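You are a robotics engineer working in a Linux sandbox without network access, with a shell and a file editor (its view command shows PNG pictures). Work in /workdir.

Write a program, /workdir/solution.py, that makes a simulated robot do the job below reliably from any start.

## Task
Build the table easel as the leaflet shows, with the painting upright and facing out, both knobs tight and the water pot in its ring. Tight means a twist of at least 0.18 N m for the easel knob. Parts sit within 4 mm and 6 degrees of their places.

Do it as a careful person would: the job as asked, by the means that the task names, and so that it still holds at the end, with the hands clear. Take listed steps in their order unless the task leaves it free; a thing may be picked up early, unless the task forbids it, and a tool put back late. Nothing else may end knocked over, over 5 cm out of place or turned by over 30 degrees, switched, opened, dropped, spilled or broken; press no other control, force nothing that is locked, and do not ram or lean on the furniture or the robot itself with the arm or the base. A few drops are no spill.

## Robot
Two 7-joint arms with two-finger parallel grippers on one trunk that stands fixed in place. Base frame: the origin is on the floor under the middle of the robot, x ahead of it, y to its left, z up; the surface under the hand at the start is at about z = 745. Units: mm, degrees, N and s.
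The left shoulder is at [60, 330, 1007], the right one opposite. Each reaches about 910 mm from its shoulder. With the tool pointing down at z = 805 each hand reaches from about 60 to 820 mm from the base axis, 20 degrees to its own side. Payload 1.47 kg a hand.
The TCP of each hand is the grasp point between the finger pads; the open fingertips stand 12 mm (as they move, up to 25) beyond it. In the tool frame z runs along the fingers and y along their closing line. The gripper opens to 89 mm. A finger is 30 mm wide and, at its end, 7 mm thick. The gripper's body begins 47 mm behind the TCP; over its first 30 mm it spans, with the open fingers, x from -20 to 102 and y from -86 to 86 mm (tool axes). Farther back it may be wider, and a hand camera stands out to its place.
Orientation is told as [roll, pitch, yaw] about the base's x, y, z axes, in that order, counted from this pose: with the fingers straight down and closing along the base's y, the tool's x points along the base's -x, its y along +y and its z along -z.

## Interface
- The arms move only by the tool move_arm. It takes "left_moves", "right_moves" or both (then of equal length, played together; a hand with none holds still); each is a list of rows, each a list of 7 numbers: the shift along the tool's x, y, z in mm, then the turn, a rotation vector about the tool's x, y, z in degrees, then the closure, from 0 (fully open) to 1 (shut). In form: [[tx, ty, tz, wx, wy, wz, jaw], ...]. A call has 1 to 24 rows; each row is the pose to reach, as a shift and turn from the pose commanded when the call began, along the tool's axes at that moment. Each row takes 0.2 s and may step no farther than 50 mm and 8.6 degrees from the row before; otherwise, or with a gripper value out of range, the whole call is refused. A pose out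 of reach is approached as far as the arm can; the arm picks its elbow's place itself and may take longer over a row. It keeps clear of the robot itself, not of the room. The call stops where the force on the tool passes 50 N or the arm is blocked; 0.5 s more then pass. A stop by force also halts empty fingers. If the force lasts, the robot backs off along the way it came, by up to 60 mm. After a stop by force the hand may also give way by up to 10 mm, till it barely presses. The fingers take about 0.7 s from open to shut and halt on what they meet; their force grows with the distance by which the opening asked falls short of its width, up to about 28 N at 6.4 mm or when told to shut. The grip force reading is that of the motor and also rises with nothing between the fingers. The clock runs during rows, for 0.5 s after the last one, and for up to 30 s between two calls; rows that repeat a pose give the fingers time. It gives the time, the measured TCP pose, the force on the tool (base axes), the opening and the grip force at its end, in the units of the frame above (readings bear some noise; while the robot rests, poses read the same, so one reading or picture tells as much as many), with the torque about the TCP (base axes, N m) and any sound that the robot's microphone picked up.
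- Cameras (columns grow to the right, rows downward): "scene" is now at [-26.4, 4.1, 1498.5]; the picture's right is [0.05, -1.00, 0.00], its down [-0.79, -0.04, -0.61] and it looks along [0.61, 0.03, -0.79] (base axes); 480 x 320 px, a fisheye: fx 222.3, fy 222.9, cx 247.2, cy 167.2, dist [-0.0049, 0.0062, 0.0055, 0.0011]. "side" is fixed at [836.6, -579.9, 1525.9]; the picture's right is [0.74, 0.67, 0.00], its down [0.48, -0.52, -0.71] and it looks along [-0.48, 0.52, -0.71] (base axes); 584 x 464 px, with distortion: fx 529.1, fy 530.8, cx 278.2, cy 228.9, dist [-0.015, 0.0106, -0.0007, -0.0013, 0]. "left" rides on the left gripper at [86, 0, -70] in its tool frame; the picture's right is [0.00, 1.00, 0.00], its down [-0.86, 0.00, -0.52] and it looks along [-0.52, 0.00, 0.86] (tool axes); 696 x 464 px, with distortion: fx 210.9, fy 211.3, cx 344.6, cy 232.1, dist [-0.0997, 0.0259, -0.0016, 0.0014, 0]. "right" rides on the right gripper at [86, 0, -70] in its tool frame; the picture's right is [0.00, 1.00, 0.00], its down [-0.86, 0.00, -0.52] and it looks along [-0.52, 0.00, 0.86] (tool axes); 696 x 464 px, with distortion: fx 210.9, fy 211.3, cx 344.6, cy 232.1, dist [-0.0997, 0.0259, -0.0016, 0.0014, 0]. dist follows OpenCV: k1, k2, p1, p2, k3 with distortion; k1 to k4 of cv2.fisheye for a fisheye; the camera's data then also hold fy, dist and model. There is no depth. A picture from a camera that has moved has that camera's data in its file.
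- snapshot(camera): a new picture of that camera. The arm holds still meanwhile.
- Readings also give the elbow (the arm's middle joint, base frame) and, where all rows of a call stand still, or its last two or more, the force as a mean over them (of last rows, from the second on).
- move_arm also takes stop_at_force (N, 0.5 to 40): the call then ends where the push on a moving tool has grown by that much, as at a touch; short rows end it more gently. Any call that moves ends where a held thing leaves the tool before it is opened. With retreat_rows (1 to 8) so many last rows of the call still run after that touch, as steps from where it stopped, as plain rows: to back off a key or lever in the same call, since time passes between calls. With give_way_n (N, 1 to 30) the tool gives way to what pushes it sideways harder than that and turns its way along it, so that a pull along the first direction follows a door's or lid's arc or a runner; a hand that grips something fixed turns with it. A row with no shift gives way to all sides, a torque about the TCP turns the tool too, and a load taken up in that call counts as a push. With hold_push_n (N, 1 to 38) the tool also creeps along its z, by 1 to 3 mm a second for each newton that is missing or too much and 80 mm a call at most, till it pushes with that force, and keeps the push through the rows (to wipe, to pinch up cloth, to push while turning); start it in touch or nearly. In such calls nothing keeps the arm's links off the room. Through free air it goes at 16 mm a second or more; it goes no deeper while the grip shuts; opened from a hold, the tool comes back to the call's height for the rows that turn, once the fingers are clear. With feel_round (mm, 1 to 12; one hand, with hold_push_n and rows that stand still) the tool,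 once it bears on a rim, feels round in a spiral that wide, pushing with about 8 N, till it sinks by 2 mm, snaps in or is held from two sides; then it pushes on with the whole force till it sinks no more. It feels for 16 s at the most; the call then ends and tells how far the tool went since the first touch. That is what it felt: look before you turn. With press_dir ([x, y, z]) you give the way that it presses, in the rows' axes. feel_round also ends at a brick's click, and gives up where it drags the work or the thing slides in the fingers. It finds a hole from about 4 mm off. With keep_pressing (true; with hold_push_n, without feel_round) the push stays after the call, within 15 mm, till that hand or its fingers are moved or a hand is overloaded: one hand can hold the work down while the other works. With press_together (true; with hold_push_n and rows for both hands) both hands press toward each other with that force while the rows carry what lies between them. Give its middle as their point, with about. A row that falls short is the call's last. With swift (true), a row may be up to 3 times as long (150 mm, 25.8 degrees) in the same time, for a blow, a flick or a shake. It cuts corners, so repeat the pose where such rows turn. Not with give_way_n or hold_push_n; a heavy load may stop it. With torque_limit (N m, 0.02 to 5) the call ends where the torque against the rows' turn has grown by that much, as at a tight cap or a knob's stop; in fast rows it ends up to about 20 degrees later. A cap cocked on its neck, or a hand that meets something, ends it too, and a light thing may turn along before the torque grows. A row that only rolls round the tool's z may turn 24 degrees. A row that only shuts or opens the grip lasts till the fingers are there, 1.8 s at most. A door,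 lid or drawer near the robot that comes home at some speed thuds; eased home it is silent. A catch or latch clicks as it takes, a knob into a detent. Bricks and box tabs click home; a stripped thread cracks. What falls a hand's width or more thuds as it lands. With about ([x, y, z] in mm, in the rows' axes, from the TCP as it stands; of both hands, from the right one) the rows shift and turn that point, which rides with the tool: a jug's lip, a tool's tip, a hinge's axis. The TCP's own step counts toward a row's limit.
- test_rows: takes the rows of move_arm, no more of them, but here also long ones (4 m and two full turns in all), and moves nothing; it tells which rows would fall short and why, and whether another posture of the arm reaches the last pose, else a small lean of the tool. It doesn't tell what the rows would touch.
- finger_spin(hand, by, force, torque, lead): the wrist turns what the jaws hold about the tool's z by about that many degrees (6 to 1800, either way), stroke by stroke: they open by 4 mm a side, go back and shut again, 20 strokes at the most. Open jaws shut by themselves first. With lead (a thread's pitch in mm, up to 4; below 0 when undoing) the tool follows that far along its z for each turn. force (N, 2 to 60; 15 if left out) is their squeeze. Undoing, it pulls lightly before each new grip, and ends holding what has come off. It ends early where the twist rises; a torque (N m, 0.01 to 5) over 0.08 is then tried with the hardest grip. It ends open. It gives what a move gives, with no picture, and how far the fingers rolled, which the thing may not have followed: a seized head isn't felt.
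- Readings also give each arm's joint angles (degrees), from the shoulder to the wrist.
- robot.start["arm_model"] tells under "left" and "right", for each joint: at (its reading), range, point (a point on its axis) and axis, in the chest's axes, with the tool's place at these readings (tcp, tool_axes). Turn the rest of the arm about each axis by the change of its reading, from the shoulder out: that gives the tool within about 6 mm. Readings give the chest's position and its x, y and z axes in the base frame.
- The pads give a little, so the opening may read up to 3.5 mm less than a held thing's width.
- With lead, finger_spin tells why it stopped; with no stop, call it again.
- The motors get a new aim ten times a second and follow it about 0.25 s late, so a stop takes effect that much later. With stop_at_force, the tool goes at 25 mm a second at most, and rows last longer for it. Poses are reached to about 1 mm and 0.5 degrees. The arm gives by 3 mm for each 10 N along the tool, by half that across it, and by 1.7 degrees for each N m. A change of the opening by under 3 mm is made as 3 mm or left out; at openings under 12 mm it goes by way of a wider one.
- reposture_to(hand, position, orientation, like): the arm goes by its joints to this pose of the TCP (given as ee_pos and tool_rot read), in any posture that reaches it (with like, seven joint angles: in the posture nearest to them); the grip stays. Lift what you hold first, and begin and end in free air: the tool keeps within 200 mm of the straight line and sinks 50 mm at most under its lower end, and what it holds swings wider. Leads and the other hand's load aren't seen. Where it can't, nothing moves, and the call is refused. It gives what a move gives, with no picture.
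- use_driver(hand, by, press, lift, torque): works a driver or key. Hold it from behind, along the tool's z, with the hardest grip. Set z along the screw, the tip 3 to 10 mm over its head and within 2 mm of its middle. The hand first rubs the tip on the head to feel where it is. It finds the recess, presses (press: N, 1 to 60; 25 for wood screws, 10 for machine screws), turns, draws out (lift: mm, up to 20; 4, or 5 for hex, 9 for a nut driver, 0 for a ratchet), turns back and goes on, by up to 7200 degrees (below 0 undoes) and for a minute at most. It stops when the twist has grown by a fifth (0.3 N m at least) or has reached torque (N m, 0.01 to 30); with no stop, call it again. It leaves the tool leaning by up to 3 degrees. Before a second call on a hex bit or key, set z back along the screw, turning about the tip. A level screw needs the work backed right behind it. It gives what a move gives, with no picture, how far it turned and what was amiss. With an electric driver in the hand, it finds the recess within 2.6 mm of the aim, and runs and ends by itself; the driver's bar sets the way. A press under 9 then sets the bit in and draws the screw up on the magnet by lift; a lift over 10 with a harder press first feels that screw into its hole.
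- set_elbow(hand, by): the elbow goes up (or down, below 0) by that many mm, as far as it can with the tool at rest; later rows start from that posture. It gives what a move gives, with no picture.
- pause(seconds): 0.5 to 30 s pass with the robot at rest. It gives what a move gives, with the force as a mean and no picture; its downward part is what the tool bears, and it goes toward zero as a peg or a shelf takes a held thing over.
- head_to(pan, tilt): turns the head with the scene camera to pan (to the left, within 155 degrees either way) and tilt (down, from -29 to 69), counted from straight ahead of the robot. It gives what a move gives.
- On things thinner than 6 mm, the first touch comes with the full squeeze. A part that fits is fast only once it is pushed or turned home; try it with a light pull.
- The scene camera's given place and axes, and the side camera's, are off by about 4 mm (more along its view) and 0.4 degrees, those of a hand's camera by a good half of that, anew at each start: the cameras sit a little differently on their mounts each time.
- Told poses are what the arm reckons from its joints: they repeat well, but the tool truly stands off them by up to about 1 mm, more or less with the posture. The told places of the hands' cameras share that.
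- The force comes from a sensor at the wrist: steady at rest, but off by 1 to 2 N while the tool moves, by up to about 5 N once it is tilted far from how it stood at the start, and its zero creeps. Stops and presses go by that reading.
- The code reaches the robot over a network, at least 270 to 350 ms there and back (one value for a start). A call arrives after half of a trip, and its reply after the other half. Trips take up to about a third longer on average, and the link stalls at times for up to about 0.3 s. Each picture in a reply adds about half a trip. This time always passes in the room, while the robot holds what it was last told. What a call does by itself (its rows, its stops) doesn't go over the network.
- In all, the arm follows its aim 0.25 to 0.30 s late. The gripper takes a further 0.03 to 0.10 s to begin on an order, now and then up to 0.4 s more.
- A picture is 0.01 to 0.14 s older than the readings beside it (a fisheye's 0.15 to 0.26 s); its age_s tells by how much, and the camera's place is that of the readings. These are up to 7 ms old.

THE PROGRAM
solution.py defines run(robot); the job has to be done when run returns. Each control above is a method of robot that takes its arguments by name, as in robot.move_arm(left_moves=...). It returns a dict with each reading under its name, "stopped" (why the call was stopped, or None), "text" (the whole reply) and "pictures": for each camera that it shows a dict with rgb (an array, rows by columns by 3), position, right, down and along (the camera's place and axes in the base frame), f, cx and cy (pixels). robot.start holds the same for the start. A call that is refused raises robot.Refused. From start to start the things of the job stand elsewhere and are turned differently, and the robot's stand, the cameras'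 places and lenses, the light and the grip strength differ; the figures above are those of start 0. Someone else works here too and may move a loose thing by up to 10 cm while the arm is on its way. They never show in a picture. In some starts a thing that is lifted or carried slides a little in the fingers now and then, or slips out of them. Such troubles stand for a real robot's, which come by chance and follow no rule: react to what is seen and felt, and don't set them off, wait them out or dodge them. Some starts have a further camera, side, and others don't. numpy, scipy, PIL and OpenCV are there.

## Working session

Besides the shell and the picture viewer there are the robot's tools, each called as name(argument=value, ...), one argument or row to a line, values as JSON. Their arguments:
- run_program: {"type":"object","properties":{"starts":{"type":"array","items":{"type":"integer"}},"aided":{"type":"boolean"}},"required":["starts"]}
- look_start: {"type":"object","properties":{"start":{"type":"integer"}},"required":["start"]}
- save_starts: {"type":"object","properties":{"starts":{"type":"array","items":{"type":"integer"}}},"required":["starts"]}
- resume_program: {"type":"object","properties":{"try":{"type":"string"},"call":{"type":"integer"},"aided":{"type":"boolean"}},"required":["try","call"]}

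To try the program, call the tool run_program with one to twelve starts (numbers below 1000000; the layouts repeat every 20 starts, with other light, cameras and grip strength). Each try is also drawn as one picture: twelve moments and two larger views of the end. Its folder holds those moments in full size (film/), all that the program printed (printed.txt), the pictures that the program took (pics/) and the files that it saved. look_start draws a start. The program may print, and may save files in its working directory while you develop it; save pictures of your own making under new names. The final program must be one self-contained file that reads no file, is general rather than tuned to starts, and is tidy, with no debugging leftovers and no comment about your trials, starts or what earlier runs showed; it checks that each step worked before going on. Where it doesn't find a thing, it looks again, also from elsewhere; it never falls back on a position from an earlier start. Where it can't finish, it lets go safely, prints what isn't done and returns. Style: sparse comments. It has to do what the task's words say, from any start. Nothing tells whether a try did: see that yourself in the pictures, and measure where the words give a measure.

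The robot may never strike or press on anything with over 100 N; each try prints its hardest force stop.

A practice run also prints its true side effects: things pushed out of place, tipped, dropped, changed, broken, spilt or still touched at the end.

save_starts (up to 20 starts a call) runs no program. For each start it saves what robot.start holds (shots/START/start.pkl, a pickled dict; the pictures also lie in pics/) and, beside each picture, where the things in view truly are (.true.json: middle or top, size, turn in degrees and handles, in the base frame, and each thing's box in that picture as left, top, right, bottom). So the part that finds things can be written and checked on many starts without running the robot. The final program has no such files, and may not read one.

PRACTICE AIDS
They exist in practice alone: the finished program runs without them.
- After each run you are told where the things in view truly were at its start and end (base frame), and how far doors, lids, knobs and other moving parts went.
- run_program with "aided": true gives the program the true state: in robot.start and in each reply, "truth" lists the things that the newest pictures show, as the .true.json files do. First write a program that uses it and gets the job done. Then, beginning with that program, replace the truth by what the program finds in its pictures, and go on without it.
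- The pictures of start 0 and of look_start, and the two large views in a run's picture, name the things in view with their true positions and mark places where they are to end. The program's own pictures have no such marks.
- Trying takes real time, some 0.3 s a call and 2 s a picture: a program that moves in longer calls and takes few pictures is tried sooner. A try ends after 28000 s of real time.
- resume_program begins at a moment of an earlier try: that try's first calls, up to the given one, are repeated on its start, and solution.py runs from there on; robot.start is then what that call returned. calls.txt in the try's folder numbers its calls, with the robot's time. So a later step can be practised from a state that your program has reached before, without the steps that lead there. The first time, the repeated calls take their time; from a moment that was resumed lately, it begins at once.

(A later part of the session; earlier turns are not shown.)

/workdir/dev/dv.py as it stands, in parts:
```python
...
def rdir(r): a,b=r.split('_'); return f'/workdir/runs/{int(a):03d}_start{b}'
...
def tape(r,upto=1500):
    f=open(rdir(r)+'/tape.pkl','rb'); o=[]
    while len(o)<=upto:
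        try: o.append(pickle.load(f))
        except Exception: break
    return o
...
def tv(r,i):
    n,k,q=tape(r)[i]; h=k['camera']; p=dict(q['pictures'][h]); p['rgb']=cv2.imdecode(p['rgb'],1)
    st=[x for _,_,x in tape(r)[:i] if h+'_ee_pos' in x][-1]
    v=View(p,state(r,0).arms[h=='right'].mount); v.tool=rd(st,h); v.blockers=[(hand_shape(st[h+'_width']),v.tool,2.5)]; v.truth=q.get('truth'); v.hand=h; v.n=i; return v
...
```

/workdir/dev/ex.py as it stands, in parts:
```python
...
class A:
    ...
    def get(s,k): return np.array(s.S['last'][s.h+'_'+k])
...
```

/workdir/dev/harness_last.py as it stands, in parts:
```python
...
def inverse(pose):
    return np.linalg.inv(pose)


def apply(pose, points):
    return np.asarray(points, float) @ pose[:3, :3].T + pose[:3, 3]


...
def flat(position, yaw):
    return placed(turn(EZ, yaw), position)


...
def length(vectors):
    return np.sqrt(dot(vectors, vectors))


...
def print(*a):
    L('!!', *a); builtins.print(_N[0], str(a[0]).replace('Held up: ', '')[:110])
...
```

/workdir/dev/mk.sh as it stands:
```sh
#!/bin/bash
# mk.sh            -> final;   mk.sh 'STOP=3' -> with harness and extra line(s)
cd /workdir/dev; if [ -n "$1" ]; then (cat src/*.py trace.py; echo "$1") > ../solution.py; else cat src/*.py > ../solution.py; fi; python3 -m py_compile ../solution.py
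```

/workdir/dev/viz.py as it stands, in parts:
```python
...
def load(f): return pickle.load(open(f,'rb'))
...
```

```bash
cd /workdir; ./lg 38_317 62 99 f | cut -c1-130 | grep "w 14\|w 15\|!!\|BASE"; echo; ./lg 37_306 455 560 f | cut -c1-140 | head -90
```

```text
62 BASE True [-0.2 -0.2 0][0 0 -0] 0.80 497 TRUE d[-0.3 -0.1 0.8] y78 t0
63 l 3 [446.9 -52.5 989.5] [-6.3 6.1 77.4] F [-0.1 -0.1 -0.8] Mz 0 w 14.8 
64 l 10 {2} [446.5 -52.9 976.2] [-6.3 6.1 77.4] F [-0.2 0.1 0.2] Mz 0 w 14.8 TOUCH
65 l 2 [443.9 -48 976.3] [-6.5 6.3 77.4] F [0.3 -0.5 -0.3] Mz 0 w 14.8 
66 l 2 {2} [444.2 -47.6 974.3] [-6.5 6.2 77.4] F [0.5 -0.5 -0.4] Mz 0.01 w 14.8 
67 l 4 [461 -74.5 974.3] [0 -0.3 77.7] F [0.8 -0.4 -0.2] Mz 0.01 w 14.8 
68 l 4 {3} [462 -75.1 967.8] [0.1 0 77.8] F [0.3 0.1 -0.2] Mz 0.01 w 14.8 
69 l 16 {4.0} [462.2 -75.9 956.6] [0 0.1 77.8] F [0.3 -0.3 0.4] Mz 0 w 14.8 TOUCH
74 BASE True [0.4 0.4 -0][0 0 -0.3] 0.82 471 TRUE d[0.4 0.4 0.8] y78 t0
83 l 1 [564 343.5 958.4] [-0.1 0 106.7] F [0.3 -0.3 0.5] Mz 0 w 15.2 
85 l 7 [563.6 343.8 1038.7] [-0.1 0 106.7] F [0.2 -0.1 -0.3] Mz 0 w 14.8 
87 l 10 [441.2 81.7 1001.1] [-0.1 0.2 77.7] F [0 -0.2 -0.2] Mz 0.01 w 14.8 
89 l 2 [486.1 30.9 1001.6] [0.1 -0.1 77.6] F [-0.2 -0.3 -0.4] Mz 0 w 14.8 
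90 BASE True [-0.3 0.8 0][0 0 0.1] 0.85 506 TRUE d[-0.4 0.3 0.8] y78 t0
91 l 3 [469 55.4 990] [-6.3 6.1 77] F [-0.2 0 -0.4] Mz 0 w 14.8 
92 l 10 {2} [469.4 55.7 971.6] [-6.2 6.1 77] F [-0.4 0.1 -0.5] Mz 0 w 14.8 
93 l 2 [466.6 60.1 971.8] [-6.6 6.4 77] F [0.2 -0.8 -0.4] Mz 0 w 14.8 
94 l 2 {2} [467.4 60 970.9] [-6.5 6.2 77] F [0.2 -0.4 -0.2] Mz 0.01 w 14.8 TOUCH
95 l 4 [483.9 33.3 971.4] [0.1 -0.1 77.5] F [1.1 -0.3 -0.6] Mz 0.02 w 14.8 
96 l 4 {3} [484.8 32 965.8] [0.1 0 77.5] F [0.6 -0.1 0.1] Mz 0.01 w 14.8 
97 l 16 {4.0} [485.1 31.9 956.3] [0.1 0 77.5] F [0.4 -0.1 1] Mz 0.01 w 14.8 TOUCH

455 r 12 [534.1 24.6 1042.7] [-0.1 -0.1 -88.1] F [-1.3 0.4 0.1] Mz -0.01 w 28.1 
456 HELD 0.58/0.10 TRUE d[1.1 -2.3 -2.3] y11 t87
457 r 4 [422.9 21.7 1041.5] [0 0 -88.2] F [-1.6 0.5 0.6] Mz 0 w 28.1 
458 HELD 0.66/0.10 TRUE d[-0.1 -1.2 -3.5] y11 t87
459 r 2 [475.8 62.9 1042.9] [0.1 0 -88.1] F [-1.7 0.4 0] Mz 0 w 28.1 
460 HELD 0.57/0.10 TRUE d[-0.1 -1 -3.1] y11 t87
460 BASE True [-0.2 -1.2 -0][0 0 -0.4] 0.72 320 TRUE d[0.5 3.5 0.5] y-89 t0
460 STUDS [55.5 15.3] [-51.2 13.4] 0.00 0 0.52 30
461 r 3 [477 9.1 1021.4] [-0.2 0 -88.7] F [-1.6 0.4 0.3] Mz 0 w 28.1 
462 r 16 {2.5} [477.4 9.7 1007] [-0.2 0 -88.7] F [-1.5 0.7 1.1] Mz 0.01 w 28.1 TOUCH
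463 r 1 [476.9 9.2 1031.9] [-0.2 0 -88.7] F [-1.2 0.2 0] Mz -0.01 w 28.1 
464 r 3 [475.4 60.4 1028.2] [0.1 0 -88.7] F [-1.7 0.5 -0.3] Mz 0 w 28.1 
465 r 8 {2.5} [475.2 59.8 1018.4] [0.1 0 -88.7] F [-1.7 0.4 0.9] Mz 0 w 28.1 TOUCH
466 r 1 [475.1 60.2 1023.9] [0.1 0.1 -88.7] F [-1.5 0.4 0.1] Mz 0 w 28.1 
467 r 2 [476.5 58.7 1021.4] [0.1 0.1 -88.7] F [-1.3 0.3 0.2] Mz -0.01 w 28.1 
468 r 5 {2.5} [477.1 59.1 1018.4] [0.1 0.1 -88.7] F [-1.3 0.5 0.6] Mz 0.01 w 28.1 TOUCH
469 r 1 [476.9 60.3 1023.7] [0.1 0.1 -88.7] F [-1.3 0.2 0.1] Mz 0 w 28.1 
470 r 2 [474.4 60.4 1021] [0.1 0 -88.7] F [-1.3 0.2 0.1] Mz 0 w 28.1 
471 r 5 {2.5} [474.2 60.9 1018.6] [0.1 0.1 -88.7] F [-1.4 0.2 0.7] Mz 0.01 w 28.1 TOUCH
472 r 1 [474.1 60.9 1023.1] [0.1 0.1 -88.7] F [-1.3 0.4 0] Mz 0 w 28.1 
473 r 2 [475.5 58 1021.3] [0.1 0 -88.7] F [-1.4 0.4 0.1] Mz 0 w 28.1 
474 r 5 {2.5} [475.6 58.6 1018.4] [0.1 0.1 -88.7] F [-1.2 0.5 0.5] Mz 0 w 28.1 TOUCH
475 r 1 [475.2 58.6 1023.4] [0.1 0.1 -88.7] F [-1.4 0.3 0] Mz 0 w 28.1 
476 r 2 [475.6 61.1 1021.2] [0.1 0 -88.7] F [-1.2 0.3 0.1] Mz 0.01 w 28.1 
477 r 5 {2.5} [475.4 61.6 1018.3] [0.1 0.1 -88.7] F [-1.4 0.3 0.9] Mz 0.01 w 28.1 TOUCH
478 r 1 [475.3 62 1023.8] [0.1 0.1 -88.7] F [-1.3 0.5 0.2] Mz 0 w 28.1 
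479 r 2 [476.6 61.1 1021.4] [0.1 0.1 -88.7] F [-1.2 0.4 0.1] Mz 0.01 w 28.1 
480 r 5 {2.5} [477.1 60.7 1018.3] [0.1 0.1 -88.7] F [-1.2 0.3 0.7] Mz 0 w 28.1 TOUCH
481 r 1 [477 61 1023.8] [0.1 0.1 -88.7] F [-1.3 0.4 0.2] Mz 0 w 28.1 
482 r 2 [474.4 58.5 1021.4] [0.1 0 -88.7] F [-1.3 0.3 0.2] Mz 0.01 w 28.1 
483 r 5 {2.5} [474.6 59.1 1018.3] [0.1 0.1 -88.7] F [-1.4 0.4 0.7] Mz 0 w 28.1 TOUCH
484 r 1 [474.4 59.2 1023.4] [0.1 0.1 -88.7] F [-1.2 0.2 0.2] Mz 0 w 28.1 
485 r 2 [474.1 58.8 1042.5] [0.1 0.1 -88.7] F [-1.2 0.4 0.1] Mz 0 w 28.1 
485 !! Held up: the knob does not go in.
486 r 2 [531.9 25.3 1040.4] [0 0.1 -88.6] F [-1.5 0.8 0.3] Mz 0 w 28.1 
487 HELD 0.67/0.10 TRUE d[-0.1 -0.6 -0.6] y10 t87
488 r 4 [421.7 21.6 1039.7] [0.1 0.1 -88.7] F [-1.4 0.6 0.1] Mz 0.01 w 28.1 
489 HELD 0.66/0.10 TRUE d[-0.3 -0.3 -1.3] y10 t87
490 r 2 [475.8 64.1 1040.5] [0 0 -88.7] F [-1.4 0.4 0.2] Mz 0.01 w 28.1 
491 HELD 0.53/0.10 TRUE d[-0.2 -0.8 -1.5] y10 t87
491 BASE True [0.3 0.1 0][0 0 0.1] 0.74 321 TRUE d[0.7 3.3 0.5] y-89 t0
491 STUDS [55.5 15.3] [-53.8 13.5] 0.00 0 0.39 30
492 r 3 [477.7 8.2 1019.3] [0.1 0.1 -88.7] F [-1.6 0.4 0.2] Mz 0 w 28.1 
493 r 16 {2.5} [477.6 8.5 1006.5] [0.1 0.1 -88.7] F [-1.7 0.3 0.7] Mz 0 w 28.1 TOUCH
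494 r 1 [477.6 8.6 1030.6] [0 0 -88.7] F [-1.2 0.2 0] Mz -0.01 w 28.1 
495 r 3 [476 62 1028.4] [0.1 0.1 -88.6] F [-1.4 0.2 0.4] Mz 0.01 w 28.1 
496 r 8 {2.5} [475.9 62.5 1018.5] [0.1 0.1 -88.7] F [-1.5 0.3 0.9] Mz 0.01 w 28.1 TOUCH
497 r 1 [475.7 62.7 1023.6] [0.1 0.1 -88.7] F [-1.4 0.3 0.2] Mz 0 w 28.1 
498 r 2 [477.1 61.5 1021.2] [0.1 0.1 -88.7] F [-1.5 0.3 0.3] Mz 0 w 28.1 
499 r 5 {2.5} [476.9 61.7 1018.6] [0.1 0.1 -88.7] F [-1.5 0.4 0.9] Mz 0 w 28.1 TOUCH
500 r 1 [476.6 61.7 1023.9] [0.1 0.1 -88.7] F [-1.4 0.3 0] Mz 0 w 28.1 
501 r 2 [474.4 62.8 1021.7] [0.1 0.1 -88.7] F [-1.4 0.4 0.3] Mz 0 w 28.1 
502 r 5 {2.5} [474.1 63 1018.5] [0.1 0.1 -88.7] F [-1.4 0.4 0.7] Mz 0 w 28.1 TOUCH
503 r 1 [474.2 62.8 1023.4] [0.1 0.1 -88.7] F [-1.4 0.4 0.3] Mz 0.01 w 28.1 
504 r 2 [475.4 60.3 1021.2] [0.1 0 -88.7] F [-1.1 0.5 0.4] Mz 0.01 w 28.1 
505 r 5 {2.5} [476.2 60.8 1018.4] [0.1 0.1 -88.7] F [-1.3 0.3 1] Mz 0 w 28.1 TOUCH
506 r 1 [476.1 61.3 1023.9] [0.1 0.1 -88.7] F [-1.2 0.5 0.1] Mz 0 w 28.1 
507 r 2 [476.2 63.1 1021.6] [0.1 0.1 -88.7] F [-1.4 0.3 0.5] Mz 0 w 28.1 
508 r 5 {2.5} [476 63.3 1018.5] [0.1 0.1 -88.7] F [-1.5 0.3 0.9] Mz 0 w 28.1 TOUCH
509 r 1 [475.9 63.3 1023] [0.1 0.1 -88.7] F [-1.3 0.4 0.3] Mz 0.01 w 28.1 
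510 r 2 [477.1 63 1021.7] [0.1 0.1 -88.7] F [-1.5 0.4 0.2] Mz 0.01 w 28.1 
511 r 5 {2.5} [476.9 63.2 1018.4] [0.1 0.1 -88.7] F [-1.3 0.3 0.9] Mz 0 w 28.1 TOUCH
512 r 1 [476.6 63.3 1023.7] [0.1 0.1 -88.7] F [-1.5 0.3 0.3] Mz 0 w 28.1 
513 r 2 [474.3 61.3 1021.5] [0.1 0 -88.7] F [-1.4 0.4 0.4] Mz 0 w 28.1 
514 r 5 {2.5} [474.4 61.6 1018.3] [0.1 0.1 -88.7] F [-1.2 0.5 0.9] Mz -0.01 w 28.1 TOUCH
515 r 1 [474.6 61.4 1023.5] [0.1 0.1 -88.7] F [-1.6 0.2 0.6] Mz 0 w 28.1 
516 r 2 [474.3 61.6 1040.3] [0 0 -88.7] F [-1.6 0.2 0.4] Mz 0 w 28.1 
516 !! Held up: the knob does not go in.
517 r 17 [341.2 4.1 824] [0 0 -29.8] F [-1.5 0.4 0.7] Mz 0 w 28.1 
518 HELD 0.48/0.10 TRUE d[1 -0.3 -1.5] y68 t87
519 r 13 {2.5} [341.4 4.6 798.9] [0 0 -29.9] F [-1.4 0.3 0.7] Mz 0.01 w 28.1 
520 r 19 {2.5} [341.5 4.1 774.4] [0 0 -29.9] F [-1.4 0.2 1.2] Mz 0 w 28.1 TOUCH
521 r 1 [341.5 4.1 774.4] [0 0 -29.9] F [-1.3 0.4 0.8] Mz 0 w 41.5 
522 r 4 [341.6 3.7 834.4] [0.1 0 -29.9] F [-1.2 0.2 0.5] Mz 0 w 41.5 
522 PLAN 0 left g0 [0 0 0 30] True
523 r 24 [250.2 -531.4 1060.1] [0.1 0 -180] F [-1.2 0.5 0.6] Mz 0 w 41.5 
524 l 24 [386.7 19.7 991.8] [0.1 -0.2 29.8] F [-0.4 -0.2 -0.1] Mz -0.01 w 88.7 
526 l 4 [305.6 -41 922.1] [0 -0.1 30] F [-0.2 0.6 -0.4] Mz -0.01 w 88.7 
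527 LOCATE [1.2 1.2 0.9] knob [343.2 5.2 758.4] y-30.9 t90 m0.59 TRUE d[2.2 1.2 -0.6] y72 t86
527 PLAN 0.3 right g0 [0 0 0 -30.9] False
528 l 24 [250.1 530.7 1058.9] [0.1 -0.1 -179.7] F [-0.2 -0.2 0.1] Mz -0.02 w 88.7 
529 r 24 [343.4 4.4 843.7] [0.1 0.2 -31.1] F [-1.3 0.4 0.6] Mz 0 w 47.6 
531 r 1 [342.8 5 831.5] [0.1 0.2 -29.1] F [-1.3 0.6 0.4] Mz -0.01 w 47.6 
532 r 11 {5} [343.2 4.6 775.8] [0.1 0.1 -29.2] F [-1.2 0.3 0.7] Mz 0 w 47.6 
533 r 1 [343.1 4.2 775.6] [0.1 0.2 -29.2] F [-1.2 0.2 0.8] Mz 0 w 27.5 
535 r 4 [343.2 4.2 815.9] [0.1 0.1 -29.2] F [-1.4 0.5 0.4] Mz 0 w 27.5 
536 HELD 0.44/0.27 TRUE d[1.6 -0.5 -2.3] y71 t86
537 r 18 [524.7 -337.9 836.3] [0.2 -0.1 -119.9] F [-1.6 0.6 0.4] Mz 0 w 27.5 
538 HELD 0.37/0.27 TRUE d[0 -0.4 -1.9] y-20 t87
539 r 13 {2.5} [524.6 -337.5 811.5] [0.2 -0.1 -119.9] F [-1.4 0.6 0.5] Mz 0.01 w 27.5 
```

```bash
cd /workdir; grep -n "STEP 5\|STEP 6" runs/037_start306/log.txt; grep "CALIB" runs/037_start306/log.txt | cut -c1-170; ./lg 37_306 176 212 m | cut -c1-150; for s in 310 302 304 306 314 315 317 319; do grep -h "DONE painting" runs/037_start$s/log.txt | cut -c1-120; done
```

```text
196:[178 379s] === STEP 5 painting [ 0.  -7.3 62. ] cpu 62
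226:[206 428s] === STEP 6 clamp bar [  0.  14. 173.] cpu 66
[33 87s] CALIB right [-0.7  0.9 -0.7][-0. -0.  0.] base [464.4   6.1 758.7] y-88.1 t0.0 m0.55 TRUE d[ 0.4  2.1 -0.3] y-88.0 t0
[45 118s] CALIB left [ 0.4 -1.8  3.3][-0.  0.  0.] base [465.8   5.2 759.5] y-88.2 t0.0 m0.55 TRUE d[1.8 1.2 0.5] y-88.0 t0
178 BASE True [0.4 0.1 0][0 0 0.1] 0.82 284 TRUE d[2.1 1.6 0.5] y-88 t0
178 ACCEPT? [0 -0.4 -0.4] t0.6 merits 0.64 0.64 TRUE d[1.7 1.7 0.1] y-88 t0
178 DONE ledge [470.1 5.7 807.5] y-88.1 t0 m0.71 TRUE d[2.1 1.7 0.5] y-88 t0
178 === STEP 5 painting [0 -7.3 62] cpu 62
178 PLAN 2 right g0 [-0.2 0 0 -89.9] True
183 LOCATE [-0.3 0.1 -0.2] painting [571.3 -257.5 813.8] y-90 t0 m0.43 TRUE d[1.3 2.5 0.8] y-90 t0
183 PLAN 2 right g0 [0 0 0 -90] True
187 r 12 {5} [570.5 -257.7 864.8] [-0.1 0.1 -90.1] w 38.9 
191 HELD 0.66/0.73 TRUE d[0.1 2.5 0.9] y-90 t0
193 HELD 0.53/0.73 TRUE d[-0.2 3.5 0.8] y-88 t0
195 HELD 0.67/0.73 TRUE d[0.6 2.8 0.4] y-88 t0
195 BASE True [-1.1 -1.1 -0][0 0 -0.1] 0.77 196 TRUE d[0.9 2.7 0.5] y-88 t0
197 r 19 {2} [445.7 6.6 926.2] [0.1 0.1 -88.3] w 12.8 TOUCH
200 r 9 {2.5} [457.9 6.3 920.8] [0.1 0 -88.3] w 12.8 
201 r 11 {4.0} [458.4 6.6 918.8] [0.2 0.1 -88.3] w 12.8 TOUCH
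206 BASE True [-0.4 -0.1 -0][0 0 -0] 0.75 271 TRUE d[0.8 3.1 0.5] y-88 t0
206 ACCEPT? [0 0.6 0.5] t0.1 merits 0.61 0.61 TRUE d[0.2 2.8 0.6] y-88 t0
206 DONE painting [457.5 6.8 867] y-88.2 t0 m0.43 TRUE d[-0.5 2.8 0] y-88 t0
206 === STEP 6 clamp bar [0 14 173] cpu 66
206 PLAN 0 right g0 [0.1 -0.3 0 -89.3] True
210 LOCATE [-0.3 -0.6 0.2] clamp bar [473 -289.2 773.4] y-89.4 t0 m0.77 TRUE d[1 1.8 0.4] y-89 t0
210 PLAN 0 right g0 [0 0 0 -89.4] True
[232 496s] DONE painting [437.7  91.2 868.3] y117.6 t0.0 m0.46 TRUE d[0.7 0.2 1.3] y118.0 t0
[213 453s] DONE painting [462.7 -10.4 867.4] y81.9 t0.0 m0.42 TRUE d[-0.3  0.6  0.4] y82.0 t0
[212 437s] DONE painting [438.6  14.3 867.5] y-105.2 t0.0 m0.47 TRUE d[0.6 1.3 0.5] y-105.0 t0
[206 428s] DONE painting [457.5   6.8 867. ] y-88.2 t0.0 m0.43 TRUE d[-0.5  2.8  0. ] y-88.0 t0
[207 434s] DONE painting [404.2  33.1 867.4] y-101.5 t0.0 m0.43 TRUE d[1.2 0.1 0.4] y-101.0 t0
[212 432s] DONE painting [496.9 -15.6 866.8] y73.5 t0.0 m0.43 TRUE d[-1.1  1.4 -0.2] y73.0 t0
[298 561s] DONE painting [494.2 -27.4 867.3] y78.1 t0.0 m0.39 TRUE d[0.2 0.6 0.3] y78.0 t0
[208 459s] DONE painting [412.6  51.1 867.5] y89.4 t0.0 m0.35 TRUE d[-2.4  1.1  0.5] y89.0 t0
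```

```bash
cd /workdir/dev; cat > t42.py <<'E'
from dv import *
for s in sys.argv[1:]:
    f=open(rdir(s)+'/tape.pkl','rb'); i=-1; last=None; out=[]
    while True:
        try: n,k,q=pickle.load(f)
        except Exception: break
        i+=1
        if n!='snapshot' or not q.get('truth'): continue
        p=[t for t in q['truth'] if t['name'].endswith('painting')]; b=[t for t in q['truth'] if t['name'].endswith('base')]
        if p and b:
            d=apply(inverse(flat(b[0]['centre'],b[0]['yaw'])),p[0]['centre'])
            if length(d[:2])<20 and d[2]<112 and (last is None or length(d-last)>1.2): out.append('%d:(%.1f,%.1f)'%(i,d[0],d[1])); last=d
    print(s,*out)
E
python3 t42.py 37_306 37_310 37_302 37_304 37_314 37_315 37_317 37_319 32_200 32_201 32_203 32_205 32_207 32_221 32_120; grep "STEP" ../runs/037_start306/log.txt | cut -c1-45 | tail -6
```

```text
37_306 204:(-0.2,-6.0) 413:(-1.2,-7.0) 451:(-1.3,-9.0) 453:(2.8,-9.1)
37_310 230:(0.2,-8.1) 538:(0.2,-10.3)
37_302 211:(-0.0,-7.1) 394:(0.3,-9.1)
37_304 210:(1.1,-8.0)
37_314 205:(0.5,-8.0) 517:(0.9,-10.0)
37_315 210:(-2.1,-6.9) 374:(-1.2,-9.8)
37_317 296:(-0.7,-6.3) 389:(0.5,-7.1) 663:(0.9,-9.0)
37_319 206:(-0.9,-8.0) 235:(-0.8,-10.0)
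32_200 217:(-0.4,-8.1) 244:(-0.3,-10.0) 376:(-0.3,-8.1)
32_201 202:(-0.0,-7.1) 731:(-0.6,-10.2)
32_203 238:(0.1,-7.1) 564:(-0.7,-8.2)
32_205 205:(0.7,-7.0) 501:(0.9,-9.0)
32_207 202:(-0.6,-7.0) 482:(0.3,-8.2) 491:(0.9,-10.4) 517:(0.1,-9.2)
32_221 230:(0.1,-8.1) 394:(-1.0,-7.2)
32_120 217:(-2.4,-9.2) 553:(-1.1,-10.1)
[178 379s] === STEP 5 painting [ 0.  -7.3 62.
[206 428s] === STEP 6 clamp bar [  0.  14. 17
[233 472s] === STEP 7 head rail [  0.  14. 22
[279 550s] === STEP 8 knob [ 55.  14. 232.] c
[415 798s] === STEP 9 knob [-55.  14. 232.] c
[676 1356s] === STEP 10 water pot [  0. -61. 
```

```bash
cd /workdir; ./lg 37_306 428 456 f | cut -c1-150; cd dev; python3 - <<'E'
from dv import *
T=tape('37_306',456); ims=[]
for i in range(430,456):
    n,k,q=T[i]
    if n=='snapshot':
        print(i,[(t['name'].split()[-1],t['centre'],t['yaw'],t['tilt']) for t in q['truth'] if t['name'].split()[-1] in('knob','painting','base')])
        im=cv2.imdecode(q['pictures'][k['camera']]['rgb'],1)[...,::-1]; im=cv2.resize(im,None,fx=.6,fy=.6); cv2.putText(im,str(i),(5,20),0,.7,(0,0,255),2); ims.append(im)
while len(ims)%3: ims.append(ims[0]*0)
cv2.imwrite('/workdir/pics/a.png',np.vstack([np.hstack(ims[i:i+3]) for i in range(0,len(ims),3)]))
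E
```

```text
428 HELD 0.74/0.57 TRUE d[0.6 0.9 0.2] y-77 t0
429 r 9 [579.4 -210.7 941.5] [0.1 0 -88] F [-1.2 0.5 -0.1] Mz 0 w 27.5 
429 DROP knob [579.4 -210.1 923]
430 r 4 [579.5 -210.3 941.7] [0.2 0 -87.9] F [-1.5 0.5 0.3] Mz 0 w 32.5 
431 r 1 [579.5 -210.3 941.7] [0.2 0 -87.9] F [-1.5 0.6 0.3] Mz 0 w 0 
431 !! Held up: the knob slipped out of the fingers.
431 PLAN 15.7 right g12 [-22 20.2 0 47.1] False
432 r 24 [581.4 -176.3 933.8] [-0.1 0.1 122] F [-1.3 0.6 0.2] Mz 0.01 w 0 
433 r 12 [582.1 -159.6 929.8] [0.1 0 47] F [-1.5 0.6 0.2] Mz 0 w 0 
434 r 1 [582 -159.9 929.8] [0 0 47.1] F [-1.2 0.5 0.2] Mz 0 w 88.7 
436 r 4 [607.3 -260.6 930.6] [0.1 -0.1 47.2] F [-1.4 1 0.1] Mz 0 w 88.7 
438 r 4 [519 -207 930.5] [-0.1 0 47.1] F [-1.3 0.7 0.4] Mz 0.01 w 88.7 
439 LOCATE [-30 130.9 -9.7] knob [549.6 -78.8 755.8] y-0.1 t0 m0.57 TRUE d[1.6 5.2 -3.2] y-159 t86
439 PLAN 9.1 right g0 [0 0 0 119.9] True
440 r 12 [502.2 -61.5 1040] [0.1 0 120.1] F [-1.4 0.2 -0.1] Mz -0.01 w 88.7 
442 r 8 [606.8 -67.9 920.9] [0.1 0.1 119.9] F [-1.7 0.7 0.8] Mz 0.01 w 88.7 
444 r 4 [529.3 -134.7 950.8] [0 0.1 119.9] F [-1.6 0.8 0.2] Mz 0 w 88.7 
445 LOCATE [-0.5 -1.9 1.7] knob [549 -80.7 757.5] y58.9 t8.2 m0.58 TRUE d[1 3.3 -1.5] y-159 t86
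445 PLAN 2.9 right g0 [8 1.5 0 104.2] True
446 r 8 [551.8 -91.5 840.1] [-0.4 -8.2 104.2] F [-1.6 0.5 0.8] Mz -0.03 w 48.7 
448 r 2 [549.3 -80.1 829.4] [0 0.2 107.8] F [-1.9 0.5 0.5] Mz 0.02 w 48.7 
449 r 12 {5} [550.2 -80.3 775.9] [-0.2 0.2 107.7] F [-1.6 0.5 0.5] Mz 0.01 w 48.7 
450 r 1 [549.5 -80.6 775.4] [0.1 0 107.6] F [-0.9 0.1 1.9] Mz 0 w 28.1 
452 r 4 [548.4 -80 814.1] [0.2 0 107.7] F [-1.8 0.6 0] Mz 0 w 28.1 
453 HELD 0.49/0.10 TRUE d[0.1 1.8 -2.9] y-153 t87
454 r 24 [559.7 -70.3 814.1] [0.1 -0.1 -100.7] F [-1.6 0.4 0.1] Mz 0 w 28.1 
455 r 12 [534.1 24.6 1042.7] [-0.1 -0.1 -88.1] F [-1.3 0.4 0.1] Mz -0.01 w 28.1 
456 HELD 0.58/0.10 TRUE d[1.1 -2.3 -2.3] y11 t87
435 [('base', [464.0, 4.0, 759.0], -88.0, 0), ('painting', [457.0, 5.0, 867.0], -89.0, 0), ('knob', [480.0, -50.0, 989.0], -11.0, 0), ('knob', [548.0, -84.0, 759.0], -159.0, 86)]
437 [('base', [464.0, 4.0, 759.0], -88.0, 0), ('painting', [457.0, 5.0, 867.0], -89.0, 0), ('knob', [480.0, -50.0, 989.0], -11.0, 0), ('knob', [548.0, -84.0, 759.0], -159.0, 86)]
439 [('base', [464.0, 4.0, 759.0], -88.0, 0), ('painting', [457.0, 5.0, 867.0], -89.0, 0), ('knob', [480.0, -50.0, 989.0], -11.0, 0), ('knob', [548.0, -84.0, 759.0], -159.0, 86)]
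441 [('base', [464.0, 4.0, 759.0], -88.0, 0), ('painting', [457.0, 5.0, 867.0], -89.0, 0), ('knob', [480.0, -50.0, 989.0], -11.0, 0), ('knob', [548.0, -84.0, 759.0], -159.0, 86)]
443 [('base', [464.0, 4.0, 759.0], -88.0, 0), ('painting', [457.0, 5.0, 867.0], -89.0, 0), ('knob', [480.0, -50.0, 989.0], -11.0, 0), ('knob', [548.0, -84.0, 759.0], -159.0, 86)]
445 [('base', [464.0, 4.0, 759.0], -88.0, 0), ('painting', [457.0, 5.0, 867.0], -89.0, 0), ('knob', [480.0, -50.0, 989.0], -11.0, 0), ('knob', [548.0, -84.0, 759.0], -159.0, 86)]
447 [('base', [464.0, 4.0, 759.0], -88.0, 0), ('painting', [457.0, 5.0, 867.0], -89.0, 0), ('knob', [480.0, -50.0, 989.0], -11.0, 0), ('knob', [548.0, -84.0, 759.0], -159.0, 86)]
451 [('base', [464.0, 4.0, 759.0], -88.0, 0), ('painting', [455.0, 5.0, 867.0], -88.0, 2), ('knob', [475.0, -50.0, 989.0], -10.0, 1), ('knob', [549.0, -82.0, 759.0], -153.0, 87)]
453 [('base', [463.0, 4.0, 759.0], -89.0, 0), ('painting', [454.0, 1.0, 867.0], -89.0, 0), ('knob', [479.0, -52.0, 989.0], -10.0, 1), ('knob', [548.0, -81.0, 798.0], -153.0, 87)]
```

View /workdir/pics/a.png

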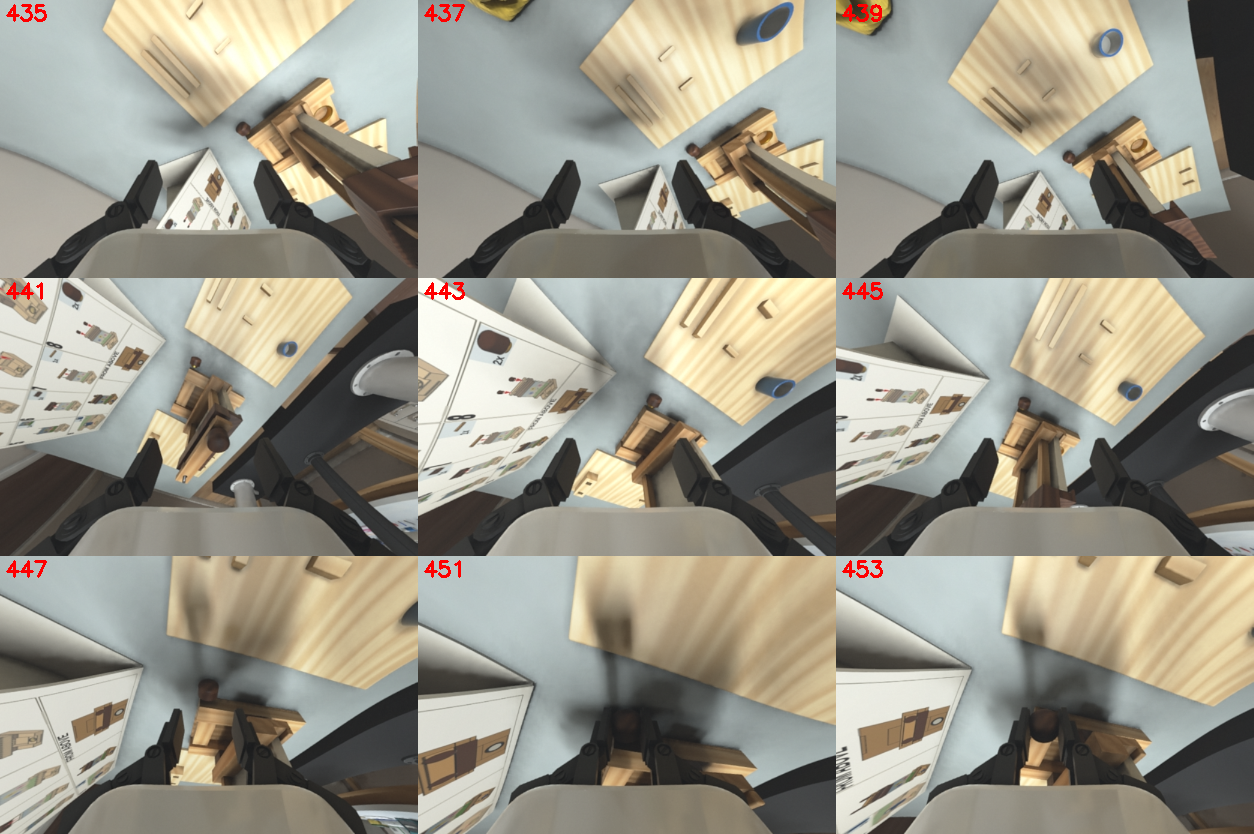

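```bash
cd /workdir/dev; ./mk.sh; cp ../solution.py final_v5.py; awk 'length>120' ../solution.py; diff final_v3.py final_v5.py; timeout 200 python3 mock.py 'range(8)'
```

```text
1178c1178
<         at_ends = self.gaps(arm, ends, balls)[0].min(1)
---
>         at_ends = np.maximum(self.gaps(arm, ends, balls)[0].min(1), 0)
1181,1182c1181,1183
<                 gaps = self.gaps(arm, poses, balls)[0].min(1)
<                 wanted = (at_ends - 2 + 0.15 * length(poses[:, None, :3, 3] - ends[:, :3, 3])).min(1)
---
>                 checked = np.r_[poses, [blend(arm.aim, poses[0], 0.5), blend([arm.aim, *poses][-2], goal, 0.5)]]
>                 gaps = self.gaps(arm, checked, balls)[0].min(1)
>                 wanted = (at_ends - 2 + 0.15 * length(checked[:, None, :3, 3] - ends[:, :3, 3])).min(1)
1233c1234
<         """Views from the first of the poses that can be taken, if need be from higher up."""
---
>         """Views from the first of the poses that can be taken, if need be from higher up. Shut fingers open there."""
1235c1236,1237
<         costs = self.awkwardness(arm, choices, self.cover(arm)) + (1.2 if arm.load else 0.4) * np.arange(5)
---
>         balls = self.cover(arm) if arm.load else np.r_[self.cover(arm), hand_balls(OPEN)] + [0, 0, 0, 10]
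>         costs = self.awkwardness(arm, choices, balls) + (1.2 if arm.load else 0.4) * np.arange(5)
1778a1781,1784
>         def dip(out, up):
>             arm.feel(at(9, out, up), 2)
>             return apply(arm.aim @ arm.hold, corner)[2] - mouth[2, 3]
> 
1785,1787c1791,1794
<             arm.feel(at(9, -doubt - 1, -6), 2)
<             up = apply(arm.aim @ arm.hold, corner)[2] - mouth[2, 3]
<             arm.put(at(9, 0, up), *[at(lean, doubt, up) for lean in (9, 6, 3, 1, 0)])
---
>             up = dip(-doubt - 1, -6)
>             arm.put(at(9, 0, up), at(9, doubt, up))
>             up = dip(doubt, up - 2.5)
>             arm.put(*[at(lean, doubt, up) for lean in (6, 3, 1, 0)])
1789c1796
<                 return self.press_home(arm, raised(home, up + 2))
---
>                 return self.press_home(arm, raised(home, up + 4))
2 kn:r0/0*,r0/0
3 kn:r0/0*,r1/0
```

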